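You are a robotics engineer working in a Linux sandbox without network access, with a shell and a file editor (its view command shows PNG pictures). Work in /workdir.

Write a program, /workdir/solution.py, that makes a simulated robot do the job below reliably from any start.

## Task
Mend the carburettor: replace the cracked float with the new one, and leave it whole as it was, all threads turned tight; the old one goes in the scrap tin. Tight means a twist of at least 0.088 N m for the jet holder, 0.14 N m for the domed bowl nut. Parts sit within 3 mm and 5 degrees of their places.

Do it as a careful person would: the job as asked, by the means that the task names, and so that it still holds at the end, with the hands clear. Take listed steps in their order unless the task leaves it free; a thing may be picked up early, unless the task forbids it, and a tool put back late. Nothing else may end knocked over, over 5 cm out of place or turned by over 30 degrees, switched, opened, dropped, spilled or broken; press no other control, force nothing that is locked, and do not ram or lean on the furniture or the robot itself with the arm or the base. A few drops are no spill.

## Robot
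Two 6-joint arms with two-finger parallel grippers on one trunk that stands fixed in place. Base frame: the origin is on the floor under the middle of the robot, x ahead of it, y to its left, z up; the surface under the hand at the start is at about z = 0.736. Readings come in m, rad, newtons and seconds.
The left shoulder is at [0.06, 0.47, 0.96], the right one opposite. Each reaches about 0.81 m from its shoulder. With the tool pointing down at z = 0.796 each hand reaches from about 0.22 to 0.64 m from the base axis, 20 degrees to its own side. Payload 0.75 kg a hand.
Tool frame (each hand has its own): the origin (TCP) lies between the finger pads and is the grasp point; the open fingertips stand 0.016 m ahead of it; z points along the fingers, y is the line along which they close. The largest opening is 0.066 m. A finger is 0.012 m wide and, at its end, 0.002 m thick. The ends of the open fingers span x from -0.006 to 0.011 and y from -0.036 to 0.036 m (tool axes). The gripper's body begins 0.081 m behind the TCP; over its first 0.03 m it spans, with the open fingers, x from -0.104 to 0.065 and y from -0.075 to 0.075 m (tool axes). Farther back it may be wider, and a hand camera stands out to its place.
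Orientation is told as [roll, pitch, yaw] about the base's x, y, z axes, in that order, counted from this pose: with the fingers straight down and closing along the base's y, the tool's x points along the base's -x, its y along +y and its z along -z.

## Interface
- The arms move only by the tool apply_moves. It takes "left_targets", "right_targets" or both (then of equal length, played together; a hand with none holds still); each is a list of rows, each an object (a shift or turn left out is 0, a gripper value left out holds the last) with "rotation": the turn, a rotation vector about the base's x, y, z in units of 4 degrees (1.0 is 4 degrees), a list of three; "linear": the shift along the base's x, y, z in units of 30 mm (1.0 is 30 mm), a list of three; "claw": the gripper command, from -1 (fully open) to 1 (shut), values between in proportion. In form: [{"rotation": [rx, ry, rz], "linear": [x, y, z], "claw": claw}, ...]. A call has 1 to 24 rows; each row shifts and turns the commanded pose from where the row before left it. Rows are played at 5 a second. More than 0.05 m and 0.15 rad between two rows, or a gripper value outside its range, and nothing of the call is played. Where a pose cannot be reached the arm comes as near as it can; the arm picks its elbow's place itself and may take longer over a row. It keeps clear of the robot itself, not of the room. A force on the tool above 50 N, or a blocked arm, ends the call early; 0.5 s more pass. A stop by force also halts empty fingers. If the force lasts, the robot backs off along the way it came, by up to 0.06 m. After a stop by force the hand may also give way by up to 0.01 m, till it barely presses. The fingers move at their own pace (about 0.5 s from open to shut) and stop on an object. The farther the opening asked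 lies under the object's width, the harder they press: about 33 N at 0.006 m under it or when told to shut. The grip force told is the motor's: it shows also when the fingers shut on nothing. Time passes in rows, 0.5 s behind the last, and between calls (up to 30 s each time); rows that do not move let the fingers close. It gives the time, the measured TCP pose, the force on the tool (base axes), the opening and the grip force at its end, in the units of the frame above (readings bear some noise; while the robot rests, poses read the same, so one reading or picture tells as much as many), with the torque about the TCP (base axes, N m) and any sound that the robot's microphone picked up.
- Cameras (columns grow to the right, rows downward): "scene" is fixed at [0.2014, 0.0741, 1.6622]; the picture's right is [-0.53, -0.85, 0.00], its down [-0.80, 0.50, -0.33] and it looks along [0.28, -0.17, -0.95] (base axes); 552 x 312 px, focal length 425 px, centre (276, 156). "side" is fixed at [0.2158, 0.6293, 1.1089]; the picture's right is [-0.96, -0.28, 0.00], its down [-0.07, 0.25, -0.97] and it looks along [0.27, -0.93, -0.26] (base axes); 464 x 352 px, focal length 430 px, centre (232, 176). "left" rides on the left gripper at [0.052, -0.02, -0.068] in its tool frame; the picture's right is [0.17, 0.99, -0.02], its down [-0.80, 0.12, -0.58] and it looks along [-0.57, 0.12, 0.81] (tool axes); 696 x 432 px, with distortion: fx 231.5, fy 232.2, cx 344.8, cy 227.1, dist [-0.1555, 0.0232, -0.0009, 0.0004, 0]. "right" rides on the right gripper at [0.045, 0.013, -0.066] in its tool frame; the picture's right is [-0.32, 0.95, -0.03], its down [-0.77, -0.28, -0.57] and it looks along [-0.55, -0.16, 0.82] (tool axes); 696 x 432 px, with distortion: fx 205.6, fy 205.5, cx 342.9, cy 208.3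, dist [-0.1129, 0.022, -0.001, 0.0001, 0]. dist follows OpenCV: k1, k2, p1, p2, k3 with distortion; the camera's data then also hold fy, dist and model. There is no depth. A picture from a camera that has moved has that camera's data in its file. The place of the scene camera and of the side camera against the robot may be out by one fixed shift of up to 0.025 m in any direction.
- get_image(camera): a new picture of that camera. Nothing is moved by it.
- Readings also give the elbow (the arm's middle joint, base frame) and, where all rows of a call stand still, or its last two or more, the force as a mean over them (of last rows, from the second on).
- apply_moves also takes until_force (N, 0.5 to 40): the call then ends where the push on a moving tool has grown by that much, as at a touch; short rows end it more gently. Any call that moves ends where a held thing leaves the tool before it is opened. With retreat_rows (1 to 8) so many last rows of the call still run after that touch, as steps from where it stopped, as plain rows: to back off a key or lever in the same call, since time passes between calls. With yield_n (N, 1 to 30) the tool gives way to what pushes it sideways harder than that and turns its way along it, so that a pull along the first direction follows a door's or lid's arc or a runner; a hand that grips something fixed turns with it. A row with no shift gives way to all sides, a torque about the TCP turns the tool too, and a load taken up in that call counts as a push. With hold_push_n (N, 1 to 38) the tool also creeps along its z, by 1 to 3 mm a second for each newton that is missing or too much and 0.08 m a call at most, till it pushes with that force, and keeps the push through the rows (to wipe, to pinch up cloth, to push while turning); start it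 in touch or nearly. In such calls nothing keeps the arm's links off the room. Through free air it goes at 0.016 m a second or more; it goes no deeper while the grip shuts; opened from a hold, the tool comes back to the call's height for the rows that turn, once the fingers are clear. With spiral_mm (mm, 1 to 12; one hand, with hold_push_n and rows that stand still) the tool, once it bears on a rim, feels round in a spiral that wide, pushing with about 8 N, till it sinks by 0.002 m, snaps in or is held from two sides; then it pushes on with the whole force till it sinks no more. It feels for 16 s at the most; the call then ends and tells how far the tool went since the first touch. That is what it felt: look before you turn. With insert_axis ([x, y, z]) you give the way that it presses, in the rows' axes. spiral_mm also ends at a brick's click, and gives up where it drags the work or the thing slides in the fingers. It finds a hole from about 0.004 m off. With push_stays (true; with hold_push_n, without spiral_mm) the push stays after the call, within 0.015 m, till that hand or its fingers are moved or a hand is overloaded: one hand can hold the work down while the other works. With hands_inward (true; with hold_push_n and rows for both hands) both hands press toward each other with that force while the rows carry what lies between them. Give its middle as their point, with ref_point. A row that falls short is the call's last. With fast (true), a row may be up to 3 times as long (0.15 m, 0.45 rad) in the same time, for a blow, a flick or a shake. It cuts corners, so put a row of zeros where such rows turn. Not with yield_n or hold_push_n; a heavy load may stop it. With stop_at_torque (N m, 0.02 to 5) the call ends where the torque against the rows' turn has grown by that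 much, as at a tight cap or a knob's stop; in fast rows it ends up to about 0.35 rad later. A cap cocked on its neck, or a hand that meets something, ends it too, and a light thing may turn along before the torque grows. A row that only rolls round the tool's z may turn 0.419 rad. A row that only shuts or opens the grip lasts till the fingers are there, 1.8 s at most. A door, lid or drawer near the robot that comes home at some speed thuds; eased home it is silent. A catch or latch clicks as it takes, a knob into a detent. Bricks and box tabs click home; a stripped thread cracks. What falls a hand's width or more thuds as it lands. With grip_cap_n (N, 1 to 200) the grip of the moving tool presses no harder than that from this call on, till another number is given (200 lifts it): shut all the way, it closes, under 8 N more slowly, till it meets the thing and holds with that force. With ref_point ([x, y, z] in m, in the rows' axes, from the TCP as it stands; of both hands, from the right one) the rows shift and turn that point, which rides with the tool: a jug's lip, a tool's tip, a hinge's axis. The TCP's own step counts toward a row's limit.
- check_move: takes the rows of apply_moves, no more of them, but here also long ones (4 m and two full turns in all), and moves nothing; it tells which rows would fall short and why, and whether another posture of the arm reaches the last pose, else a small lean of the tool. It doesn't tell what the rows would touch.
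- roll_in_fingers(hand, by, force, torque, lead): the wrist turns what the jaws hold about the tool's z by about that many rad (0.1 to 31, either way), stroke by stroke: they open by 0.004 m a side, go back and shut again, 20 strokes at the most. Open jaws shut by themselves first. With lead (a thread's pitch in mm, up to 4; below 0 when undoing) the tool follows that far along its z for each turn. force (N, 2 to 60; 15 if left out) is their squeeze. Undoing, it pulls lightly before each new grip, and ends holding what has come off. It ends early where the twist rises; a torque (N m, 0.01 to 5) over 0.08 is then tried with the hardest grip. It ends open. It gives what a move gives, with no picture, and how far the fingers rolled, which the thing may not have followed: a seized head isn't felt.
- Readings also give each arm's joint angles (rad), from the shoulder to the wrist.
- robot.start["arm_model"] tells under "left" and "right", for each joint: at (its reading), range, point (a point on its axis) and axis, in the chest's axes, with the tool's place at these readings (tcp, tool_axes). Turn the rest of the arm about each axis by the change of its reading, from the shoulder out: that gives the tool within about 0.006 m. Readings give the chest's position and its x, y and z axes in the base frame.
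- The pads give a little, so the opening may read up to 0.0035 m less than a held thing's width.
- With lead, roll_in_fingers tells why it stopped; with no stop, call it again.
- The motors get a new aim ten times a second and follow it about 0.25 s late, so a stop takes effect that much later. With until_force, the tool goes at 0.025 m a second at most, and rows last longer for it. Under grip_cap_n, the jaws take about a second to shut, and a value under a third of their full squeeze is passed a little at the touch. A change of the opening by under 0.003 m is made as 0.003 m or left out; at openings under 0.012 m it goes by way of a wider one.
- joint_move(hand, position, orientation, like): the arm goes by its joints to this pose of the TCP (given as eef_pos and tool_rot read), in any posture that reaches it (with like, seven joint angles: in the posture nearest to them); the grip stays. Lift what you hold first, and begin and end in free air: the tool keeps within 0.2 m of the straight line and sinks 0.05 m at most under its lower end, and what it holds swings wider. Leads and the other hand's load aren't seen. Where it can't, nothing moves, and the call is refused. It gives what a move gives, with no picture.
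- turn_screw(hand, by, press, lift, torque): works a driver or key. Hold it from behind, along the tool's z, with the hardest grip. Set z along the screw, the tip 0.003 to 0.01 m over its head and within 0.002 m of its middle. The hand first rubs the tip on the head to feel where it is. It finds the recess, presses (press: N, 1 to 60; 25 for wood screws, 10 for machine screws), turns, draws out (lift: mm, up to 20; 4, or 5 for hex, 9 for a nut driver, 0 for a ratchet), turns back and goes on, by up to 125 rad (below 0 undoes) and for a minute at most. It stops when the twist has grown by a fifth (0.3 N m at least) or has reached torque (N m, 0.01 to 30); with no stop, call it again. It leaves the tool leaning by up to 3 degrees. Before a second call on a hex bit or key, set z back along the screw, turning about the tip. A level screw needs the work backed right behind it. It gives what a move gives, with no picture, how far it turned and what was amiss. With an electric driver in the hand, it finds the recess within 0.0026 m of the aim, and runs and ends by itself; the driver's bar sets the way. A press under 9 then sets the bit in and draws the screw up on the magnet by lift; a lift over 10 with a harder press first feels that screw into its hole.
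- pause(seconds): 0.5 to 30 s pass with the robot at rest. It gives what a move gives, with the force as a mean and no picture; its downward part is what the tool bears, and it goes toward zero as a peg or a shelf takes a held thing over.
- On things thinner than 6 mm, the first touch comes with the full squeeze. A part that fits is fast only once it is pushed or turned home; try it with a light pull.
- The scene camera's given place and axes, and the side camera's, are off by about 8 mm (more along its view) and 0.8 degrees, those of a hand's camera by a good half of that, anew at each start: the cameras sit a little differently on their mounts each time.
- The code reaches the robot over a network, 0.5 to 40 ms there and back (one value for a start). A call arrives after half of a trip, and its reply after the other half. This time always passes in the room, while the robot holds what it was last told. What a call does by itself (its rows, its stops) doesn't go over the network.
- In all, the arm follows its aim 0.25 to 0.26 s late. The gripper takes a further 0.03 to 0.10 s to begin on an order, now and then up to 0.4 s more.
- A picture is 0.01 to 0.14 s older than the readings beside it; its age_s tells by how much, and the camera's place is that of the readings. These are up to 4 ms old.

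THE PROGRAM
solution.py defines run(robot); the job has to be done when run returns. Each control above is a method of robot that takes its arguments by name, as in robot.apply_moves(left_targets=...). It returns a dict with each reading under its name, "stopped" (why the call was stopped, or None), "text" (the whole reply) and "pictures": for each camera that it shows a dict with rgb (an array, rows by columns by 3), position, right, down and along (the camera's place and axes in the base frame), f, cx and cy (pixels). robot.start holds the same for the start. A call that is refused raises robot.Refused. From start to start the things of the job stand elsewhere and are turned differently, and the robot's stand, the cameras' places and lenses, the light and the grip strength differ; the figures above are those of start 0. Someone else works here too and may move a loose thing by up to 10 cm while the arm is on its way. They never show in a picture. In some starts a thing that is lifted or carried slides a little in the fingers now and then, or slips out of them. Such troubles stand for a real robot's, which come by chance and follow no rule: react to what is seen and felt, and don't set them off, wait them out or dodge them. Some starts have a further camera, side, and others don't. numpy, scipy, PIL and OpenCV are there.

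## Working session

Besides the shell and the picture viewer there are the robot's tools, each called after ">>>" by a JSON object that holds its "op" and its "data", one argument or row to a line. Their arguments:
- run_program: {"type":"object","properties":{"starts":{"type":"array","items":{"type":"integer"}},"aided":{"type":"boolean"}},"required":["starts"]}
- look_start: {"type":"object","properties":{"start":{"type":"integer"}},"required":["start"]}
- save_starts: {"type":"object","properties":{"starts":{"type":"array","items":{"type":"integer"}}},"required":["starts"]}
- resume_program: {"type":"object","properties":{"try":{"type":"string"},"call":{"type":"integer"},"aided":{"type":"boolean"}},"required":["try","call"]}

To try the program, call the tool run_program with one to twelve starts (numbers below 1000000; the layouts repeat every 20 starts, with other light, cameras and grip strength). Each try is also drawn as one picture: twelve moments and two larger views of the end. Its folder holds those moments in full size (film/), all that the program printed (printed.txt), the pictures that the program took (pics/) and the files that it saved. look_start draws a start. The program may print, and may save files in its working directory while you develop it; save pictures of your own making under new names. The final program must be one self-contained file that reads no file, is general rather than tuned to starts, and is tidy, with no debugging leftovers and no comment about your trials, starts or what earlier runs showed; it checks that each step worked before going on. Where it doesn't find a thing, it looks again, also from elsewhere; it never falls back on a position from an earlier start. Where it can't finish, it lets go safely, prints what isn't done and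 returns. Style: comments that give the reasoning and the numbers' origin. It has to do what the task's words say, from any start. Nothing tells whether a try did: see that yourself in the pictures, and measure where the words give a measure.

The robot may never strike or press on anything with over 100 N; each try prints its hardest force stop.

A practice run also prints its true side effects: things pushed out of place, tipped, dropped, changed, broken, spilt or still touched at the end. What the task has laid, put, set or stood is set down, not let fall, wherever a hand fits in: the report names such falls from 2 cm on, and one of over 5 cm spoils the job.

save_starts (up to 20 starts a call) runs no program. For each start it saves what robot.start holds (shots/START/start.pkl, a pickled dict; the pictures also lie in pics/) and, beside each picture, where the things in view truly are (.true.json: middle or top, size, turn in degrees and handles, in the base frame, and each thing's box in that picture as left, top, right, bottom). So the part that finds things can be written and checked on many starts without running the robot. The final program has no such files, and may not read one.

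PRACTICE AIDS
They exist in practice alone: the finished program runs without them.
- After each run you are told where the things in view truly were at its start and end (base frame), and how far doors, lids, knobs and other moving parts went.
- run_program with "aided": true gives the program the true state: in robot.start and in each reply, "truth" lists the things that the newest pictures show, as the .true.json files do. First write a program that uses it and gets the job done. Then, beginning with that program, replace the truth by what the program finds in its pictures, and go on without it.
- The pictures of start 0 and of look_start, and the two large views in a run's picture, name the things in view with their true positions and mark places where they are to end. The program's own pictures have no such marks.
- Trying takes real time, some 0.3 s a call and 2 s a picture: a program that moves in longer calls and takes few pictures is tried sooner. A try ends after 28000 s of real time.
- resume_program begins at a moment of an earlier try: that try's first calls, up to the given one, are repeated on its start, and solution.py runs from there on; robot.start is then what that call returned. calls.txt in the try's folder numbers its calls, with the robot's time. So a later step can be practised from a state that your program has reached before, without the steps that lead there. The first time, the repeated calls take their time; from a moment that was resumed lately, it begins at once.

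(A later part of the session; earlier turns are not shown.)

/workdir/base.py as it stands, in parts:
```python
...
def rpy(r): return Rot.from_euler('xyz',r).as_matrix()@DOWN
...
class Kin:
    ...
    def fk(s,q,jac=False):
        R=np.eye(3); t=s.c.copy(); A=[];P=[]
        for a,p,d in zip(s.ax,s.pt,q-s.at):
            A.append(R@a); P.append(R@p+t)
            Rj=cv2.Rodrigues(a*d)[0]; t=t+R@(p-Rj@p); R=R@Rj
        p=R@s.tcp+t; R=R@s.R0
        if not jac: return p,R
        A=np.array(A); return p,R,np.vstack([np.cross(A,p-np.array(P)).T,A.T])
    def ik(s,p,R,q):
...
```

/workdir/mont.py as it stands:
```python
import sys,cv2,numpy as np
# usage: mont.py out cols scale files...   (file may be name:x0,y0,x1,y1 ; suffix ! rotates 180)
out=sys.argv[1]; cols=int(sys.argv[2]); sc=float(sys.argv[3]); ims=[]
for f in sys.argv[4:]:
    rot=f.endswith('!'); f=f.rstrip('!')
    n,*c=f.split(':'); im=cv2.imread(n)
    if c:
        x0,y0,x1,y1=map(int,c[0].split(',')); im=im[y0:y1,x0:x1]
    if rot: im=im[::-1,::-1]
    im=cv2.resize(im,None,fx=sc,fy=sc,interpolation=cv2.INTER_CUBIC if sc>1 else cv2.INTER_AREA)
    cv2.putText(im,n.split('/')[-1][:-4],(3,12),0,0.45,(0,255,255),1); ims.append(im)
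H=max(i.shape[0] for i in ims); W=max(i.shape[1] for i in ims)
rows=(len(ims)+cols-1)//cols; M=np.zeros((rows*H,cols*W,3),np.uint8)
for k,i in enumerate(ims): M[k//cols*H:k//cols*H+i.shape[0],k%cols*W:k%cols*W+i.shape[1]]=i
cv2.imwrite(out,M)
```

>>> {"op": "run_program", "data": {
  "starts": [0,2,5,9,13,17],
  "aided": true
}}

```text
start 0: the program ran to its end; ended at 50 s after 61 calls; force stops 0; side effects: none; picture: runs/004_start0/film.png
truly, at the start (base frame, m): carburettor body middle [0.418, -0.059, 0.809], turned -107.0 degrees; float middle [0.272, -0.254, 0.752], turned -121.0 degrees; float bowl middle [0.418, -0.059, 0.846], turned -107.0 degrees; red fibre washer middle [0.418, -0.059, 0.872], turned -107.0 degrees; domed bowl nut middle [0.418, -0.059, 0.881], turned -107.0 degrees; scrap tin top [0.491, 0.059, 0.74], turned -85.0 degrees; scrap tin middle [0.491, 0.059, 0.749], turned -85.0 degrees; carburettor parts board middle [0.321, -0.283, 0.744], turned -104.0 degrees
truly, at the end (base frame, m): carburettor body middle [0.418, -0.059, 0.809], turned -107.0 degrees; float middle [0.272, -0.254, 0.752], turned -121.0 degrees; float bowl middle [0.418, -0.059, 0.846], turned -107.0 degrees; red fibre washer middle [0.418, -0.059, 0.872], turned -107.0 degrees; domed bowl nut middle [0.418, -0.059, 0.881], turned -107.0 degrees; scrap tin top [0.491, 0.059, 0.74], turned -85.0 degrees; carburettor parts board middle [0.321, -0.283, 0.744], turned -104.0 degrees; scrap tin middle [0.491, 0.059, 0.749], turned -85.0 degrees

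start 2: the program ran to its end; ended at 48 s after 61 calls; force stops 0; side effects: none; picture: runs/004_start2/film.png
truly, at the start (base frame, m): carburettor body middle [0.345, -0.001, 0.817], turned -79.0 degrees; float middle [0.404, -0.256, 0.762], turned -23.0 degrees; float bowl middle [0.345, -0.001, 0.854], turned -79.0 degrees; red fibre washer middle [0.345, -0.001, 0.879], turned -79.0 degrees; domed bowl nut middle [0.345, -0.001, 0.888], turned -79.0 degrees; scrap tin top [0.479, 0.072, 0.75], turned -102.0 degrees; scrap tin middle [0.479, 0.072, 0.758], turned -102.0 degrees; carburettor parts board middle [0.451, -0.285, 0.754], turned -85.0 degrees
truly, at the end (base frame, m): carburettor body middle [0.345, -0.001, 0.817], turned -79.0 degrees; float middle [0.404, -0.256, 0.762], turned -23.0 degrees; float bowl middle [0.345, -0.001, 0.854], turned -79.0 degrees; red fibre washer middle [0.345, -0.001, 0.879], turned -79.0 degrees; domed bowl nut middle [0.345, -0.001, 0.888], turned -79.0 degrees; scrap tin top [0.479, 0.072, 0.75], turned -102.0 degrees; carburettor parts board middle [0.451, -0.285, 0.754], turned -85.0 degrees; scrap tin middle [0.479, 0.072, 0.758], turned -102.0 degrees

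start 5: the program ran to its end; ended at 50 s after 61 calls; force stops 0; side effects: none; picture: runs/004_start5/film.png
truly, at the start (base frame, m): carburettor body middle [0.318, -0.075, 0.809], turned -87.0 degrees; float middle [0.287, -0.24, 0.754], turned 175.0 degrees; float bowl middle [0.318, -0.075, 0.846], turned -87.0 degrees; red fibre washer middle [0.318, -0.075, 0.871], turned -87.0 degrees; domed bowl nut middle [0.318, -0.075, 0.88], turned -87.0 degrees; scrap tin top [0.383, 0.067, 0.742], turned -66.0 degrees; scrap tin middle [0.383, 0.067, 0.75], turned -66.0 degrees; carburettor parts board middle [0.318, -0.271, 0.746], turned -95.0 degrees; carburettor leaflet middle [0.668, -0.163, 0.871], turned -84.0 degrees
truly, at the end (base frame, m): carburettor body middle [0.318, -0.075, 0.809], turned -87.0 degrees; float middle [0.313, -0.328, 0.754], turned 175.0 degrees; float bowl middle [0.318, -0.075, 0.846], turned -87.0 degrees; red fibre washer middle [0.318, -0.075, 0.871], turned -87.0 degrees; domed bowl nut middle [0.318, -0.075, 0.88], turned -87.0 degrees; scrap tin top [0.383, 0.067, 0.742], turned -66.0 degrees; carburettor parts board middle [0.318, -0.271, 0.746], turned -95.0 degrees; carburettor leaflet middle [0.668, -0.163, 0.871], turned -84.0 degrees; scrap tin middle [0.383, 0.067, 0.75], turned -66.0 degrees

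start 9: the program ran to its end; ended at 50 s after 61 calls; force stops 0; side effects: none; picture: runs/004_start9/film.png
truly, at the start (base frame, m): carburettor body middle [0.326, -0.106, 0.807], turned -63.0 degrees; float middle [0.386, -0.256, 0.752], turned -34.0 degrees; float bowl middle [0.326, -0.106, 0.843], turned -63.0 degrees; red fibre washer middle [0.326, -0.106, 0.869], turned -63.0 degrees; domed bowl nut middle [0.326, -0.106, 0.878], turned -63.0 degrees; scrap tin top [0.43, 0.067, 0.74], turned -111.0 degrees; carburettor parts board middle [0.395, -0.324, 0.744], turned -93.0 degrees; scrap tin middle [0.43, 0.067, 0.748], turned -111.0 degrees
truly, at the end (base frame, m): carburettor body middle [0.326, -0.106, 0.807], turned -63.0 degrees; float middle [0.386, -0.256, 0.752], turned -34.0 degrees; float bowl middle [0.326, -0.106, 0.843], turned -63.0 degrees; red fibre washer middle [0.326, -0.106, 0.869], turned -63.0 degrees; domed bowl nut middle [0.326, -0.106, 0.878], turned -63.0 degrees; scrap tin top [0.43, 0.067, 0.74], turned -111.0 degrees; carburettor parts board middle [0.395, -0.324, 0.744], turned -93.0 degrees; scrap tin middle [0.43, 0.067, 0.748], turned -111.0 degrees

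start 13: the program ran to its end; ended at 49 s after 61 calls; force stops 0; side effects: none; picture: runs/004_start13/film.png
truly, at the start (base frame, m): carburettor body middle [0.478, -0.074, 0.806], turned -81.0 degrees; float middle [0.447, -0.289, 0.75], turned 30.0 degrees; float bowl middle [0.478, -0.074, 0.843], turned -81.0 degrees; red fibre washer middle [0.478, -0.074, 0.869], turned -81.0 degrees; domed bowl nut middle [0.478, -0.074, 0.878], turned -81.0 degrees; scrap tin top [0.464, 0.076, 0.738], turned -89.0 degrees; scrap tin middle [0.464, 0.076, 0.747], turned -89.0 degrees; carburettor parts board middle [0.499, -0.296, 0.742], turned -82.0 degrees
truly, at the end (base frame, m): carburettor body middle [0.478, -0.074, 0.806], turned -81.0 degrees; float middle [0.447, -0.289, 0.75], turned 30.0 degrees; float bowl middle [0.478, -0.074, 0.843], turned -81.0 degrees; red fibre washer middle [0.478, -0.074, 0.869], turned -81.0 degrees; domed bowl nut middle [0.478, -0.074, 0.878], turned -81.0 degrees; scrap tin top [0.464, 0.076, 0.738], turned -89.0 degrees; carburettor parts board middle [0.499, -0.296, 0.742], turned -82.0 degrees; carburettor leaflet middle [0.735, -0.019, 0.867], turned -78.0 degrees; scrap tin middle [0.464, 0.076, 0.747], turned -89.0 degrees

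start 17: the program ran to its end; ended at 48 s after 61 calls; force stops 0; side effects: none; picture: runs/004_start17/film.png
truly, at the start (base frame, m): carburettor body middle [0.312, 0.14, 0.817], turned -70.0 degrees; float middle [0.33, -0.017, 0.764], turned 51.0 degrees; float bowl middle [0.312, 0.14, 0.852], turned -70.0 degrees; red fibre washer middle [0.312, 0.14, 0.876], turned -70.0 degrees; domed bowl nut middle [0.312, 0.14, 0.885], turned -70.0 degrees; scrap tin top [0.342, 0.279, 0.753], turned -73.0 degrees; carburettor parts board middle [0.393, -0.105, 0.756], turned -78.0 degrees; scrap tin middle [0.342, 0.279, 0.762], turned -73.0 degrees; carburettor leaflet middle [0.672, 0.206, 0.881], turned -77.0 degrees
truly, at the end (base frame, m): carburettor body middle [0.312, 0.14, 0.817], turned -70.0 degrees; float middle [0.33, -0.017, 0.764], turned 51.0 degrees; float bowl middle [0.312, 0.14, 0.852], turned -70.0 degrees; red fibre washer middle [0.312, 0.14, 0.876], turned -70.0 degrees; domed bowl nut middle [0.312, 0.14, 0.885], turned -70.0 degrees; scrap tin top [0.342, 0.279, 0.753], turned -73.0 degrees; carburettor parts board middle [0.393, -0.105, 0.756], turned -78.0 degrees; scrap tin middle [0.342, 0.279, 0.762], turned -73.0 degrees
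```

```bash
cd /workdir; ls runs; python3 -c "
import pickle
d=pickle.load(open('runs/004_start0/log.pkl','rb'))
for o in d['log'][0]['truth']: print(o)
import numpy as np
for i in range(20):
    s=pickle.load(open(f'shots/{i}/start.pkl','rb'))
    from base import *
    p=s['pictures']['right']; R=rpy(s['right_tool_rot']); t=np.array(s['right_eef_pos'])
    print(i,p['rgb'].shape[:2],p['f'],p['cx'],p['cy'],p['dist'][:2],np.round(R.T@(p['position']-t),3),np.round(R.T@p['along'],2),np.round(R.T@p['right'],2))
"; df -h . | tail -1
```

```text
002_start0
003_start0
004_start0
004_start13
004_start17
004_start2
004_start5
004_start9
{'name': 'carburettor body', 'centre': [0.418, -0.059, 0.809], 'size': [0.109, 0.099, 0.146], 'yaw': -107.0, 'tilt': 0, 'foot_top_z': [0.736, 0.882]}
{'name': 'float', 'centre': [0.272, -0.254, 0.752], 'size': [0.045, 0.045, 0.017], 'yaw': -121.0, 'tilt': 0, 'foot_top_z': [0.744, 0.761]}
{'name': 'float bowl', 'centre': [0.418, -0.059, 0.846], 'size': [0.057, 0.057, 0.05], 'yaw': -107.0, 'tilt': 0, 'foot_top_z': [0.821, 0.871]}
{'name': 'red fibre washer', 'centre': [0.418, -0.059, 0.872], 'size': [0.021, 0.021, 0.003], 'yaw': -107.0, 'tilt': 0, 'foot_top_z': [0.871, 0.874]}
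{'name': 'domed bowl nut', 'centre': [0.418, -0.059, 0.881], 'size': [0.014, 0.016, 0.015], 'yaw': -107.0, 'tilt': 0, 'foot_top_z': [0.874, 0.889]}
{'name': 'scrap tin', 'top': [0.491, 0.059, 0.74], 'size': [0.093, 0.083], 'yaw': -85.0}
{'name': 'scrap tin', 'centre': [0.491, 0.059, 0.749], 'size': [0.099, 0.089, 0.026], 'yaw': -85.0, 'tilt': 0, 'foot_top_z': [0.736, 0.762]}
{'name': 'carburettor parts board', 'centre': [0.321, -0.283, 0.744], 'size': [0.218, 0.169, 0.016], 'yaw': -104.0, 'tilt': 0, 'foot_top_z': [0.736, 0.752]}
{'name': 'carburettor leaflet', 'centre': [0.729, -0.12, 0.868], 'size': [0.42, 0.193, 0.265], 'yaw': -101.0, 'tilt': 0, 'foot_top_z': [0.736, 1.001]}
0 (432, 696) 205.6 342.9 208.3 [-0.1129  0.022 ] [ 0.046  0.013 -0.064] [-0.55 -0.16  0.82] [-0.32  0.95 -0.03]
1 (432, 696) 237.2 346.3 213.7 [-0.1473  0.0428] [ 0.052  0.015 -0.069] [-0.61 -0.17  0.78] [-0.31  0.95 -0.03]
2 (432, 696) 241.5 334.7 217.4 [-0.1145  0.0428] [ 0.05   0.007 -0.065] [-0.57 -0.21  0.8 ] [-0.23  0.97  0.09]
3 (432, 696) 216.0 341.6 216.5 [-0.114   0.0312] [ 0.051  0.016 -0.066] [-0.52 -0.16  0.84] [-0.32  0.95 -0.02]
4 (432, 696) 211.9 353.7 205.5 [-0.1087  0.0278] [ 0.051  0.02  -0.064] [-0.53 -0.17  0.83] [-0.3   0.95  0.  ]
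5 (432, 696) 228.3 332.2 223.0 [-0.1155  0.0336] [ 0.055  0.02  -0.068] [-0.63 -0.19  0.76] [-0.29  0.96  0.01]
6 (432, 696) 229.5 340.0 213.6 [-0.0935  0.0346] [ 0.051  0.01  -0.064] [-0.52 -0.1   0.85] [-0.22  0.98 -0.02]
7 (432, 696) 207.6 363.6 215.8 [-0.0818  0.0079] [ 0.054  0.019 -0.069] [-0.63 -0.1   0.77] [-0.19  0.98 -0.02]
8 (432, 696) 218.3 347.2 216.4 [-0.1263  0.0314] [ 0.047  0.013 -0.065] [-0.61 -0.23  0.76] [-0.35  0.94  0.  ]
9 (432, 696) 224.7 333.6 222.2 [-0.1302  0.029 ] [ 0.05   0.017 -0.068] [-0.56 -0.1   0.82] [-0.19  0.98 -0.01]
10 (432, 696) 222.9 347.9 212.1 [-0.116   0.0348] [ 0.054  0.008 -0.064] [-0.63 -0.2   0.75] [-0.2   0.97  0.09]
11 (432, 696) 240.6 356.3 215.2 [-0.147   0.0428] [ 0.056  0.022 -0.069] [-0.61 -0.15  0.78] [-0.17  0.98  0.05]
12 (432, 696) 214.5 361.5 223.2 [-0.1198  0.0247] [ 0.054  0.015 -0.068] [-0.57 -0.21  0.79] [-0.32  0.95  0.03]
13 (432, 696) 234.1 365.1 207.0 [-0.1264  0.0354] [ 0.046  0.019 -0.064] [-0.56 -0.09  0.82] [-0.28  0.96 -0.08]
14 (432, 696) 241.8 351.4 217.0 [-0.1507  0.0456] [ 0.051  0.015 -0.068] [-0.6  -0.19  0.78] [-0.22  0.97  0.06]
15 (432, 696) 245.7 333.6 218.9 [-0.1316  0.0463] [ 0.052  0.008 -0.068] [-0.6  -0.16  0.78] [-0.21  0.98  0.03]
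16 (432, 696) 238.0 338.2 203.0 [-0.1496  0.0374] [ 0.044  0.017 -0.064] [-0.65 -0.13  0.75] [-0.19  0.98  0.01]
17 (432, 696) 226.7 334.9 204.7 [-0.1455  0.0284] [ 0.049  0.013 -0.067] [-0.54 -0.12  0.83] [-0.27  0.96 -0.04]
18 (432, 696) 194.1 348.4 217.9 [-0.1042  0.0132] [ 0.049  0.008 -0.067] [-0.63 -0.17  0.76] [-0.19  0.98  0.07]
19 (432, 696) 215.1 352.9 214.1 [-0.1335  0.0256] [ 0.055  0.011 -0.068] [-0.61 -0.21  0.76] [-0.23  0.97  0.08]
/dev/vda        252G  1.7G   80G   3% /
```

```bash
cd /workdir; ls runs/004_start2/pics | head -14 | tr '\n' ' '; F=""; for s in 2 5 9 13 17; do for k in 003 016 048; do F="$F runs/004_start$s/pics/${k}_right.png"; done; done; python3 mont.py pics/a.png 3 0.8 $F
```

```text
000_left.json 000_left.png 000_right.json 000_right.png 000_scene.json 000_scene.png 000_side.json 000_side.png 003_right.json 003_right.png 005_right.json 005_right.png 008_right.json 008_right.png [ WARN:0@0.019] global loadsave.cpp:275 findDecoder imread_('runs/004_start2/pics/016_right.png'): can't open/read file: check file path/integrity
Traceback (most recent call last):
  File "/workdir/mont.py", line 10, in <module>
    im=cv2.resize(im,None,fx=sc,fy=sc,interpolation=cv2.INTER_CUBIC if sc>1 else cv2.INTER_AREA)
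cv2.error: OpenCV(4.12.0) /io/opencv/modules/imgproc/src/resize.cpp:4208: error: (-215:Assertion failed) !ssize.empty() in function 'resize'
```

View /workdir/pics/a.png

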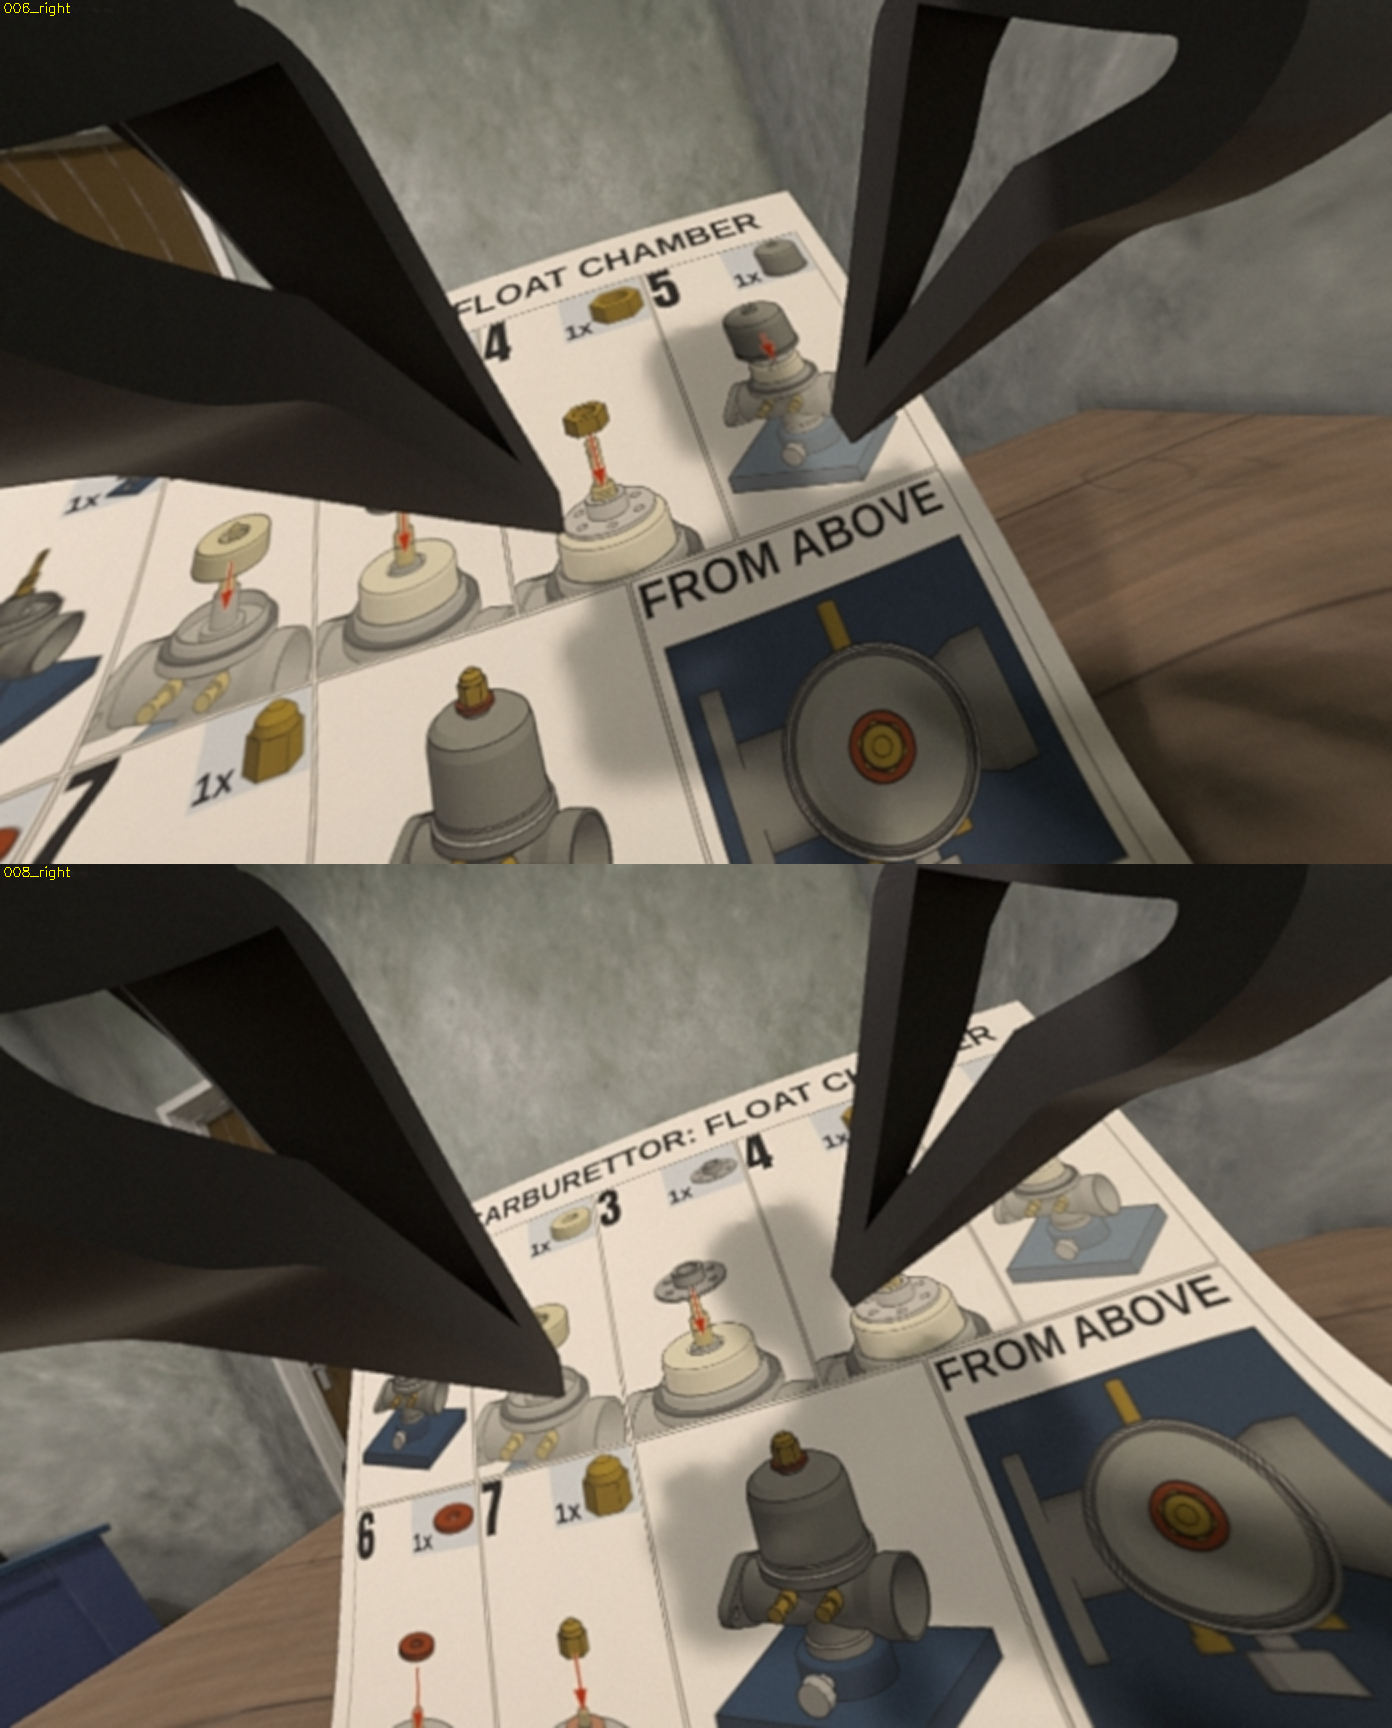

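```bash
cd /workdir; cat > ut.py <<'E'
import cv2,numpy as np
def mont(ims,cols,out,sc=1,labels=None,rgb=True):
    o=[]
    for k,im in enumerate(ims):
        im=np.clip(im,0,255).astype(np.uint8)
        if im.ndim==2: im=np.dstack([im]*3)
        im=np.ascontiguousarray(im[:,:,::-1] if rgb else im)
        if sc!=1: im=cv2.resize(im,None,fx=sc,fy=sc,interpolation=cv2.INTER_CUBIC if sc>1 else cv2.INTER_AREA)
        if labels is not None: cv2.putText(im,str(labels[k]),(3,12),0,0.42,(0,255,255),1)
        o.append(im)
    H=max(i.shape[0] for i in o); W=max(i.shape[1] for i in o)
    M=np.zeros(((len(o)+cols-1)//cols*H,cols*W,3),np.uint8)
    for k,i in enumerate(o): M[k//cols*H:k//cols*H+i.shape[0],k%cols*W:k%cols*W+i.shape[1]]=i
    cv2.imwrite(out,M)
E
python3 -c "
import pickle; from ut import *
ims=[]
for s in (2,5,9,13,17):
    d=pickle.load(open(f'runs/004_start{s}/log.pkl','rb'))['log']
    ims+=[d[k]['pic']['rgb'] for k in (0,6,22)]
mont(ims,3,'pics/a.png',0.75)
"
cat > sfm.py <<'E'
import pickle,sys,numpy as np,cv2
from base import *
from scipy.optimize import least_squares
from scipy.sparse import lil_matrix
def Kmat(p): return np.array([[p['f'],0,p['cx']],[0,p['fy'],p['cy']],[0,0,1]])
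def und(p,uv): return cv2.undistortPointsIter(np.array(uv,float).reshape(-1,1,2),Kmat(p),p['dist'],None,None,(3,50,1e-9)).reshape(-1,2)
def camR(p): return Rot.from_matrix(np.array([p['right'],p['down'],p['along']]).T).as_matrix()
def tracks(log):
    sift=cv2.SIFT_create(contrastThreshold=0.006,edgeThreshold=12)
    G=np.array([cv2.cvtColor(l['pic']['rgb'],cv2.COLOR_RGB2GRAY) for l in log])
    fing=cv2.dilate((np.percentile(G,80,axis=0)<62).astype(np.uint8),np.ones((13,13),np.uint8))
    F=[]
    for l,g in zip(log,G):
        k,d=sift.detectAndCompute(g,(1-fing)*255); uv=np.array([a.pt for a in k])-0.25
        d=np.sqrt(d/d.sum(1,keepdims=True))
        F.append((uv,und(l['pic'],uv),d))
    par={}
    def find(a):
        while par.setdefault(a,a)!=a: par[a]=par[par[a]]; a=par[a]
        return a
    bf=cv2.BFMatcher()
    for i in range(len(log)):
        for j in range(i):
            m=[a for a,b in bf.knnMatch(F[i][2],F[j][2],k=2) if a.distance<.75*b.distance]
            if len(m)<25: continue
            a=np.array([x.queryIdx for x in m]); b=np.array([x.trainIdx for x in m])
            E,inl=cv2.findEssentialMat(F[i][1][a],F[j][1][b],np.eye(3),cv2.RANSAC,.999,0.8/220)
            if inl.sum()<20: continue
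            for x,y in zip(a[inl.ravel()>0],b[inl.ravel()>0]): par[find((i,x))]=find((j,y))
    T={}
    for a in list(par): T.setdefault(find(a),[]).append(a)
    T=[t for t in T.values() if len(t)>=4 and len({i for i,_ in t})==len(t)]
    return [[(i,F[i][1][k],F[i][0][k]) for i,k in t] for t in T]
def ba(log,T):
    C=np.array([l['pic']['position'] for l in log]); R=np.array([camR(l['pic']) for l in log]); C0=C.copy(); R0=R.copy()
    X=[];obs=[]
    for t in T:
        A=np.zeros((3,3));b=np.zeros(3);D=[]
        for i,x,_ in t:
            d=R[i]@np.r_[x,1]; d/=np.linalg.norm(d); P=np.eye(3)-np.outer(d,d); A+=P; b+=P@C[i]; D.append(d)
        D=np.array(D)
        if (D@D.T).min()>np.cos(.12): continue
        p=np.linalg.solve(A,b)
        if not 0.65<p[2]<1.05 or max(np.linalg.norm(np.cross(d,(p-C[i])/np.linalg.norm(p-C[i]))) for (i,_,_),d in zip(t,D))>.06 or min((p-C[i])@d for (i,_,_),d in zip(t,D))<.05: continue
        for i,x,_ in t: obs.append((i,len(X),*x))
        X.append(p)
    X=np.array(X); obs=np.array(obs); ci=obs[:,0].astype(int); pi=obs[:,1].astype(int); xy=obs[:,2:]
    n=len(C); w0=220/(1+.25*(xy**2).sum(1))
    for it in range(30):
        v=X[pi]-C[ci]; c=np.einsum('nji,nj->ni',R[ci],v); r=(c[:,:2]/c[:,2:]-xy)*w0[:,None]
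        e=np.linalg.norm(r,axis=1); s=max(.35,5*.7**it); w=1/np.sqrt(1+(e/s)**2)/.25
        P=np.zeros((len(c),2,3)); P[:,0,0]=P[:,1,1]=1/c[:,2]; P[:,:,2]=-c[:,:2]/c[:,2:]**2
        JX=P@R[ci].transpose(0,2,1)*(w*w0)[:,None,None]; r=r*w[:,None]
        JC=np.concatenate([-JX,np.cross(JX,v[:,None,:])],2)
        U=np.zeros((n,6,6)); np.add.at(U,ci,JC.transpose(0,2,1)@JC); V=np.zeros((len(X),3,3))+np.eye(3)*10; np.add.at(V,pi,JX.transpose(0,2,1)@JX)
        W=np.zeros((len(X),n,6,3)); W[pi,ci]=JC.transpose(0,2,1)@JX; W=W.reshape(len(X),6*n,3)
        gc=np.zeros((n,6)); np.add.at(gc,ci,np.einsum('nij,ni->nj',JC,r)); gx=np.zeros((len(X),3)); np.add.at(gx,pi,np.einsum('nij,ni->nj',JX,r))
        pw=np.r_[[1/.02**2]*3,[1/.3**2]*3]; U+=np.diag(pw); gc+=pw*np.c_[C-C0,Rot.from_matrix(R@R0.transpose(0,2,1)).as_rotvec()]
        import scipy.linalg as sl
        Vi=np.linalg.inv(V); WV=W@Vi; S=sl.block_diag(*U)-np.einsum('pak,pbk->ab',WV,W,optimize=True)
        dc=-np.linalg.solve(S,gc.ravel()-np.einsum('pak,pk->a',WV,gx)); dx=-np.einsum('pij,pj->pi',Vi,gx+np.einsum('pak,a->pk',W,dc))
        dc=dc.reshape(n,6); C=C+dc[:,:3]; R=Rot.from_rotvec(dc[:,3:]).as_matrix()@R; X=X+dx
    print('pts',len(X),'obs',len(e),'med',np.median(e),'per cam',np.bincount(ci))
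    return C,R,X,obs,e
if __name__=='__main__':
    for s in sys.argv[1:]:
        d=pickle.load(open(f'runs/004_start{s}/log.pkl','rb')); T=tracks(d['log']); out=ba(d['log'],T)
        pickle.dump(out,open(f'runs/004_start{s}/ba.pkl','wb'))
E
time python3 sfm.py 0 2 5 9 13 17
```

```text
pts 1209 obs 9510 med 0.23600555717310923 per cam [554 510 500 484 482 501 457 419 429 407 480 328 200 174 277 173 444 436
 412 416 360 206 174 136 113 107  64  48  44 175]
pts 685 obs 5409 med 0.22354458576181907 per cam [288 312 271 279 279 338 348 313 285 241 277 205 137  96 211  72 329 303
 159 268 153  38  30  14  19  22   6  10   3 103]
pts 896 obs 7249 med 0.23517022097932724 per cam [426 373 350 375 358 434 366 335 348 302 324 230 121  91 210  80 334 377
 246 372 250 167 126  83 113 109  74  62  50 163]
pts 1380 obs 11228 med 0.2572259377837178 per cam [573 535 513 583 549 569 556 598 554 507 574 356 253 201 399 261 497 474
 423 459 339 278 256 195 215 172  98  67  51 123]
pts 1639 obs 12577 med 0.23738454622095612 per cam [610 676 588 624 682 668 676 597 536 523 618 437 301 221 474 295 539 522
 544 543 429 246 224 153 174 175 115  91  60 236]
pts 881 obs 6928 med 0.2761787469644799 per cam [350 374 331 354 345 377 351 345 331 282 306 222 204 138 199 133 357 284
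 200 293 215 156 150 114 106 105  61  55  45 145]
real	3m2.826s
user	4m55.536s
sys	0m2.254s
```

View /workdir/pics/a.png

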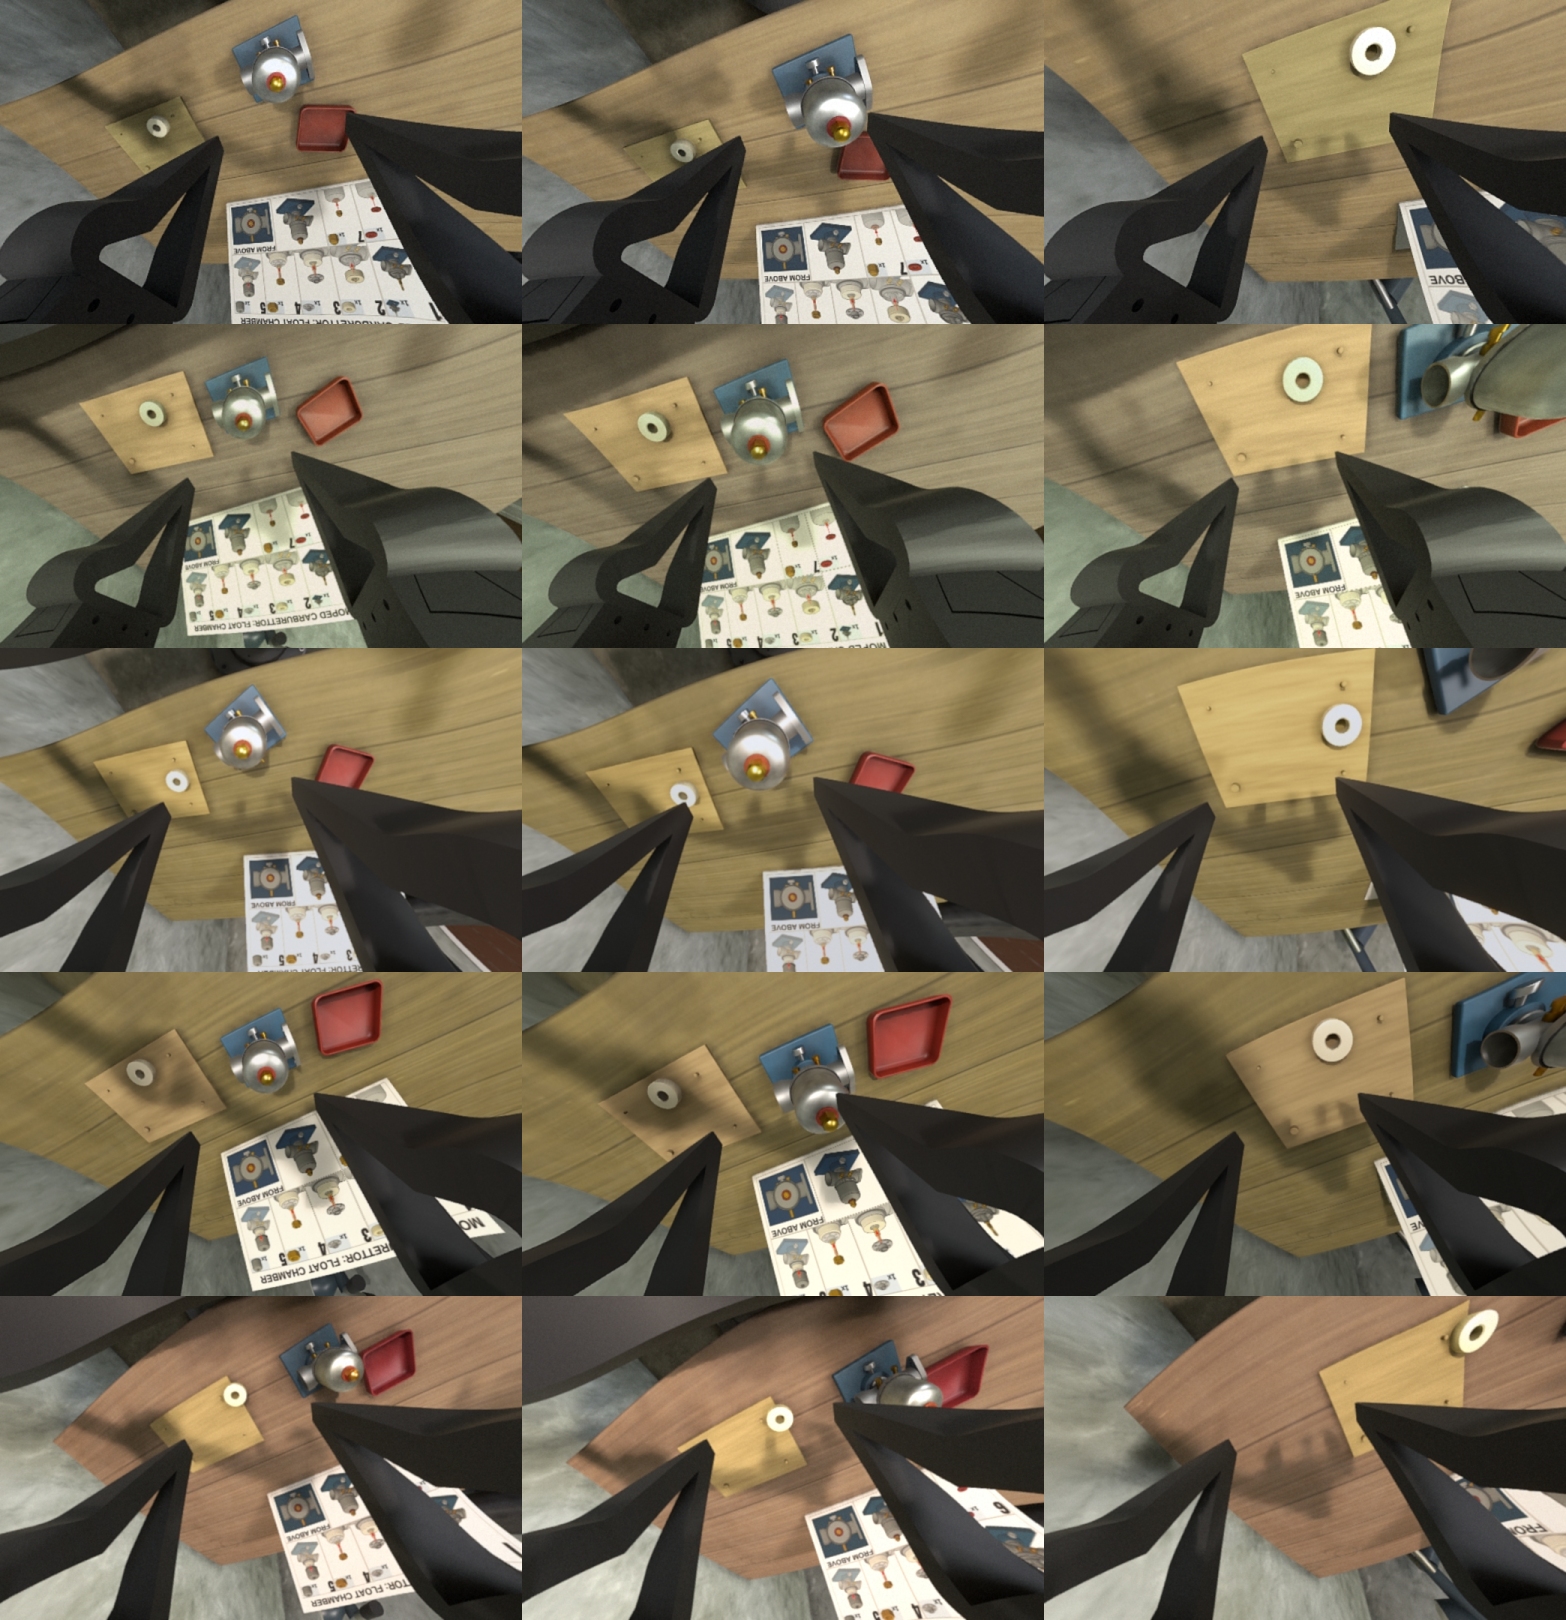

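```bash
cd /workdir; cat > fitm.py <<'E'
from sfm import *
np.set_printoptions(suppress=True,linewidth=200,precision=2)
for s in sys.argv[1:]:
    d=pickle.load(open(f'runs/004_start{s}/log.pkl','rb')); log=d['log']; C,R,X,obs,e=pickle.load(open(f'runs/004_start{s}/ba.pkl','rb'))
    K=Kin(d['start'],'right'); T={o['name']:o for o in d['start']['truth'] if 'centre' in o}; zt=T['carburettor body']['foot_top_z'][0]
    P=np.array([l['read']['right_eef_pos'] for l in log]); Rt=np.array([rpy(l['read']['right_tool_rot']) for l in log])
    Qr=np.array([l['read']['right_joint angles'] for l in log])[:,[0,1,3,4,5,6]]
    Q=np.array([K.ik(p,r,q) for p,r,q in zip(P,Rt,Qr)]); Qc=np.array([K.ik(l['cp'],l['cR'],q) for l,q in zip(log,Q)])
    mt=np.array([r.T@(l['pic']['position']-p) for p,r,l in zip(P,Rt,log)]); mR=Rot.from_matrix([r.T@camR(l['pic']) for r,l in zip(Rt,log)]).mean().as_matrix()
    print('== start',s,'ik-vs-read mrad',np.abs(Q-Qr).max(0)*1e3,'mount sd',mt.std(0)*1e3); mt=mt.mean(0)
    cnt=np.bincount(obs[:,0].astype(int)); good=cnt>90
    # table plane
    best=None; rng=np.random.default_rng(0); Y=X[np.abs(X[:,2]-zt)<.035]
    for _ in range(3000):
        a,b,c=Y[rng.choice(len(Y),3,False)]; n=np.cross(b-a,c-a); n/=np.linalg.norm(n)+1e-12
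        m=np.abs((Y-a)@n)<.001
        if abs(n[2])>.98 and (best is None or m.sum()>best.sum()): best=m
    Y=Y[best]; y0=Y.mean(0); n=np.linalg.svd(Y-y0)[2][2]; n*=np.sign(n[2]); print('table pts',len(Y),np.linalg.svd(Y-y0)[1]/len(Y)**.5*1e3)
    def res(x,full=False):
        G=Rot.from_rotvec(x[:3]).as_matrix(); Cw=(1+x[6])*(C-y0)@G.T+y0+x[3:6]; Rw=G@R
        o=[];o2=[]
        for i,q in enumerate(Q):
            p,r=K.fk(q+x[7:13]); m=mt+x[13:16]; mr=Rot.from_rotvec(x[16:19]).as_matrix()@mR
            rt=Rw[i]@mr.T; pt=Cw[i]-rt@m
            o.append(np.r_[(pt-p)*1e3,np.degrees(Rot.from_matrix(rt@r.T).as_rotvec())*4])
            if full: o2.append(np.r_[(pt-P[i])*1e3,np.degrees(Rot.from_matrix(rt@Rt[i].T).as_rotvec()),(K.ik(pt,rt,q)-q)*1e3])
        o=np.array(o)
        if full: return o,np.array(o2)
        return np.r_[o[good].ravel(),(G@n)[:2]/.002,(y0[2]+x[5]-zt)/.0005,x[7:13]/.05,x[13:16]/.005,x[16:19]/.008,x[2]/.02]
    x=least_squares(res,np.zeros(19),x_scale=.01).x; o,o2=res(x,True)
    print('dq',x[7:13]*1e3,'mount',x[13:16]*1e3,np.degrees(x[16:19]),'scale',x[6]*100,'rms',o[good].std(0)/[1,1,1,4,4,4])
    if s==sys.argv[1]:
        for i in range(len(Q)): print(i,o[i]/[1,1,1,4,4,4],o2[i,:6].round(1),o2[i,6:].round(),((Q-Qc)[i]*1e3).round())
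E
python3 fitm.py 13 0 2 5 9 17 | tr -s ' '
```

```text
== start 13 ik-vs-read mrad [ 1.49 17.34 34.06 1.99 17.34 2.83] mount sd [0.21 0.2 0.18]
table pts 327 [287.59 162.87 0.56]
dq [ 3.31 -0.86 2.05 -31.77 -16.67 -17.95] mount [ 2.73 -1.86 2.87] [-0.37 -0.22 -0.01] scale 0.695240523368529 rms [0.15 0.19 0.2 0.05 0.05 0.04]
0 [-0.04 -0.06 0.52 0.08 -0.03 0.09] [ 5. -0.9 0.5 -0.5 -1.8 0.7] [ 3. -7. 12. -31. -22. -19.] [ 6. -19. 0. 0. 16. 4.]
1 [-0.14 0.04 0.34 0.08 0.03 -0.03] [ 5.2 -0.9 0.2 -0.5 -1.9 1.1] [ 3. -2. 3. -30. -17. -18.] [ 7. -84. 196. -0. -81. 1.]
2 [ 0.35 0.4 -0.06 -0.06 0.04 0.05] [ 5.4 -0. -0. -0.5 -1.8 0.6] [ 3. -127. 258. -30. -145. -15.] [ 11. 48. -179. 1. 127. 6.]
3 [ 0.08 -0.22 0.19 -0.02 -0.05 -0.04] [ 5.2 -1.5 0.1 -0.8 -1.9 0.8] [ 3. -2. 5. -33. -18. -18.] [ 3. -3. -0. 3. 38. 2.]
4 [-0.11 0.03 0.31 0.07 -0.07 0.04] [ 5.1 -1.7 0.1 -0.7 -1.9 1.3] [ 3. -3. 4. -32. -18. -18.] [ 1. -257. 489. 2. -202. -2.]
5 [-0.19 -0.05 -0.07 0.07 -0.01 -0.08] [ 5.1 -1.4 -0.1 -0.6 -1.9 1.2] [ 3. -2. 5. -31. -19. -17.] [ 2. -418. 765. 1. -342. -4.]
6 [ 0.03 0.09 0.09 0.03 0.01 -0.03] [ 5.3 -1.2 0.1 -0.7 -1.9 1.4] [ 3. -1. 1. -31. -16. -18.] [ 3. -355. 633. 2. -287. -3.]
7 [-0.06 -0.03 -0.04 -0.05 -0.01 -0.08] [ 5.2 -1.4 -0.1 -0.8 -1.9 1.3] [ 4. -1. 2. -33. -16. -16.] [ 5. -408. 752. 3. -347. 0.]
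8 [ 0.09 -0.14 -0.02 -0.04 -0. -0. ] [ 5.3 -1.5 -0.2 -0.7 -1.9 1.5] [ 3. -1. 2. -32. -16. -18.] [ 0. -332. 667. 3. -305. -4.]
9 [ 0.07 0.24 -0.03 0.03 0.02 -0.03] [ 5.3 -1. -0.2 -0.6 -1.8 1.5] [ 3. -0. 1. -31. -16. -18.] [ 4. -260. 520. 1. -229. -1.]
10 [ 0.06 0.08 -0.14 -0.08 0.01 0.03] [ 5.3 -1.2 -0.2 -0.8 -1.9 1.5] [ 4. 0. 0. -33. -15. -18.] [ 6. -353. 643. 3. -293. 3.]
11 [ 0.12 -0.05 -0.05 -0.02 0.06 -0. ] [ 5.4 -1.4 -0.2 -0.7 -1.8 1.3] [ 3. 0. 0. -31. -15. -18.] [ 3. -369. 689. 9. -317. 3.]
12 [-0.01 -0. -0.28 0.02 -0.02 0.02] [ 5.3 -1.3 -0.5 -0.7 -1.9 1.3] [ 3. -1. 4. -32. -19. -18.] [ 2. -529. 1005. 16. -463. 2.]
13 [-0.08 -0.28 0.11 0.02 0.04 -0. ] [ 5.2 -1.6 -0.1 -0.7 -1.9 1.3] [ 3. -2. 3. -31. -17. -18.] [ 0. -613. 1165. 18. -542. 3.]
14 [-0.07 -0.26 -0.39 0.03 -0.05 -0.01] [ 5.2 -1.6 -0.4 -0.7 -1.9 1.3] [ 3. -3. 7. -32. -20. -18.] [ 6. -519. 995. -6. -468. 2.]
15 [-0.18 0.14 -0.06 -0.09 -0.08 -0. ] [ 5.1 -1.1 -0.1 -0.8 -2. 1.3] [ 5. -1. 2. -34. -17. -17.] [ 8. -445. 844. -10. -390. 2.]
16 [ 0.11 0.03 0.08 -0.05 0.05 0.02] [ 5. -1.6 -0.6 -0.8 -2. 1.4] [ 3. 0. -0. -32. -14. -18.] [ 3. -234. 458. 3. -196. -23.]
17 [-0.03 -0.11 -0.09 0.03 0.03 -0.01] [ 5.3 -1. 0.3 -0.6 -1.7 1.2] [ 3. -2. 3. -31. -18. -18.] [ 8. -431. 800. 17. -370. 57.]
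18 [-0.08 -0.27 -0.41 -0. 0.01 0.03] [ 5. -1.7 -1.7 -0.6 -1.8 1. ] [ 3. -2. 6. -32. -19. -19.] [ 3. -432. 800. -10. -372. -43.]
19 [-0. 0.08 0.01 -0.03 -0.02 0.03] [ 5.1 -0.5 1.2 -0.8 -1.9 1.7] [ 4. -1. 2. -32. -16. -18.] [ 10. -229. 446. -4. -186. 34.]
20 [ 0.02 0.37 -0.08 0. -0.1 -0.02] [ 4.9 -2. -0.3 -1. -1.8 1.6] [ 4. -1. 3. -33. -19. -16.] [ -15. -191. 344. 6. -136. -21.]
21 [-0.25 0.25 0.14 0.02 -0.02 0.01] [ 3.9 -3.3 -0.1 -1.3 -1.4 1.7] [ 4. -2. 3. -31. -17. -18.] [ -44. -156. 262. 11. -84. -52.]
22 [ 0. 0.17 -0.11 -0.06 -0.02 0.04] [ 4. -3. -0.2 -1.3 -1.4 2. ] [ 4. -0. 2. -33. -17. -17.] [ -47. -180. 259. 14. -92. -58.]
23 [-0.38 -0.21 -0.13 0.03 -0.04 -0. ] [ 3.2 -3.8 -0.3 -1.4 -1.3 1.9] [ 3. -2. 5. -31. -19. -19.] [ -56. -179. 281. 15. -105. -67.]
24 [ 0.18 -0.21 -0.04 0.06 -0.01 -0.03] [ 3.9 -3.6 -0.3 -1.2 -1.3 2.1] [ 2. -1. 2. -31. -17. -19.] [ -65. -138. 217. 14. -61. -78.]
25 [ 0.06 -0.38 0.1 0.05 0.08 0.04] [ 3.8 -3.1 -0. -1.1 -1.2 2.3] [ 2. -1. 1. -30. -15. -21.] [ -51. -174. 279. 13. -105. -63.]
26 [ 0.26 0.25 0.31 -0.14 0.05 -0.04] [ 3.7 -2.3 0.3 -1.3 -1.2 2.4] [ 5. -0. -1. -35. -13. -14.] [ -58. -160. 257. 18. -109. -74.]
27 [-0.01 0.04 -0.19 -0.04 0.09 0.01] [ 3.4 -2.8 -0.3 -1.3 -1.1 2.3] [ 4. 0. 0. -32. -15. -18.] [ -56. -168. 298. 17. -135. -71.]
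28 [ 0.48 0.27 0.12 -0.09 0.05 0.05] [ 3.9 -2.2 -0. -1.1 -1.2 2.6] [ 4. 1. -1. -34. -14. -17.] [ -62. -125. 240. 17. -96. -79.]
29 [ 0.21 0.05 -0.11 0.01 0.02 0. ] [ 4.1 -3.2 -0.4 -1.2 -1.3 2.1] [ 3. 0. 1. -32. -16. -18.] [ -52. -153. 272. 19. -87. -54.]
== start 0 ik-vs-read mrad [ 1.53 8.84 17.14 2.24 9.71 1.87] mount sd [0.14 0.18 0.14]
table pts 121 [282.55 137.99 0.57]
dq [ 8.46 8.08 -10.71 39.91 46.14 61.65] mount [3.13 1.4 1.76] [ 0.05 -0.16 0.09] scale -1.1906589403555232 rms [0.37 0.53 0.94 0.17 0.11 0.06]
== start 2 ik-vs-read mrad [ 2.52 18.12 34.07 2.07 18.11 3.67] mount sd [0.16 0.11 0.18]
table pts 33 [156.43 140.22 0.48]
dq [-12.24 -6.09 15.27 32.18 30.52 -14.12] mount [-4.75 -3.55 0.07] [-0.43 0.96 0. ] scale -2.170874672663526 rms [1.68 0.83 2.27 0.62 0.18 0.5 ]
== start 5 ik-vs-read mrad [1.49 2.59 2.72 2.09 2.68 2.9 ] mount sd [0.13 0.17 0.12]
table pts 45 [221.59 129.14 0.5 ]
dq [ 7.94 -24.07 18.38 2.4 -44.07 7.64] mount [3.92 4.5 3.3 ] [ 0.26 -0.05 -0.01] scale 0.8495423021113893 rms [0.59 0.47 0.46 0.15 0.1 0.09]
== start 9 ik-vs-read mrad [1.69 2.37 2.61 1.93 1.81 2.07] mount sd [0.2 0.15 0.16]
table pts 326 [287.94 126.91 0.55]
dq [ 7.36 7.79 -3.61 -20.99 -6.21 12.67] mount [-8.1 2.85 7.67] [-0.09 -0.06 -0.02] scale 0.1649339274174519 rms [0.16 0.2 0.17 0.05 0.05 0.04]
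== start 17 ik-vs-read mrad [ 1.51 16.37 30.92 1.89 14.43 2.02] mount sd [0.14 0.18 0.16]
table pts 65 [268.66 153.25 0.53]
dq [ -1.5 4.32 -4.75 -10.45 14.44 -3.7 ] mount [-6.86 -3.25 5.17] [-0.01 0.06 0. ] scale -0.20688597752507717 rms [0.29 0.29 0.3 0.07 0.05 0.07]
```

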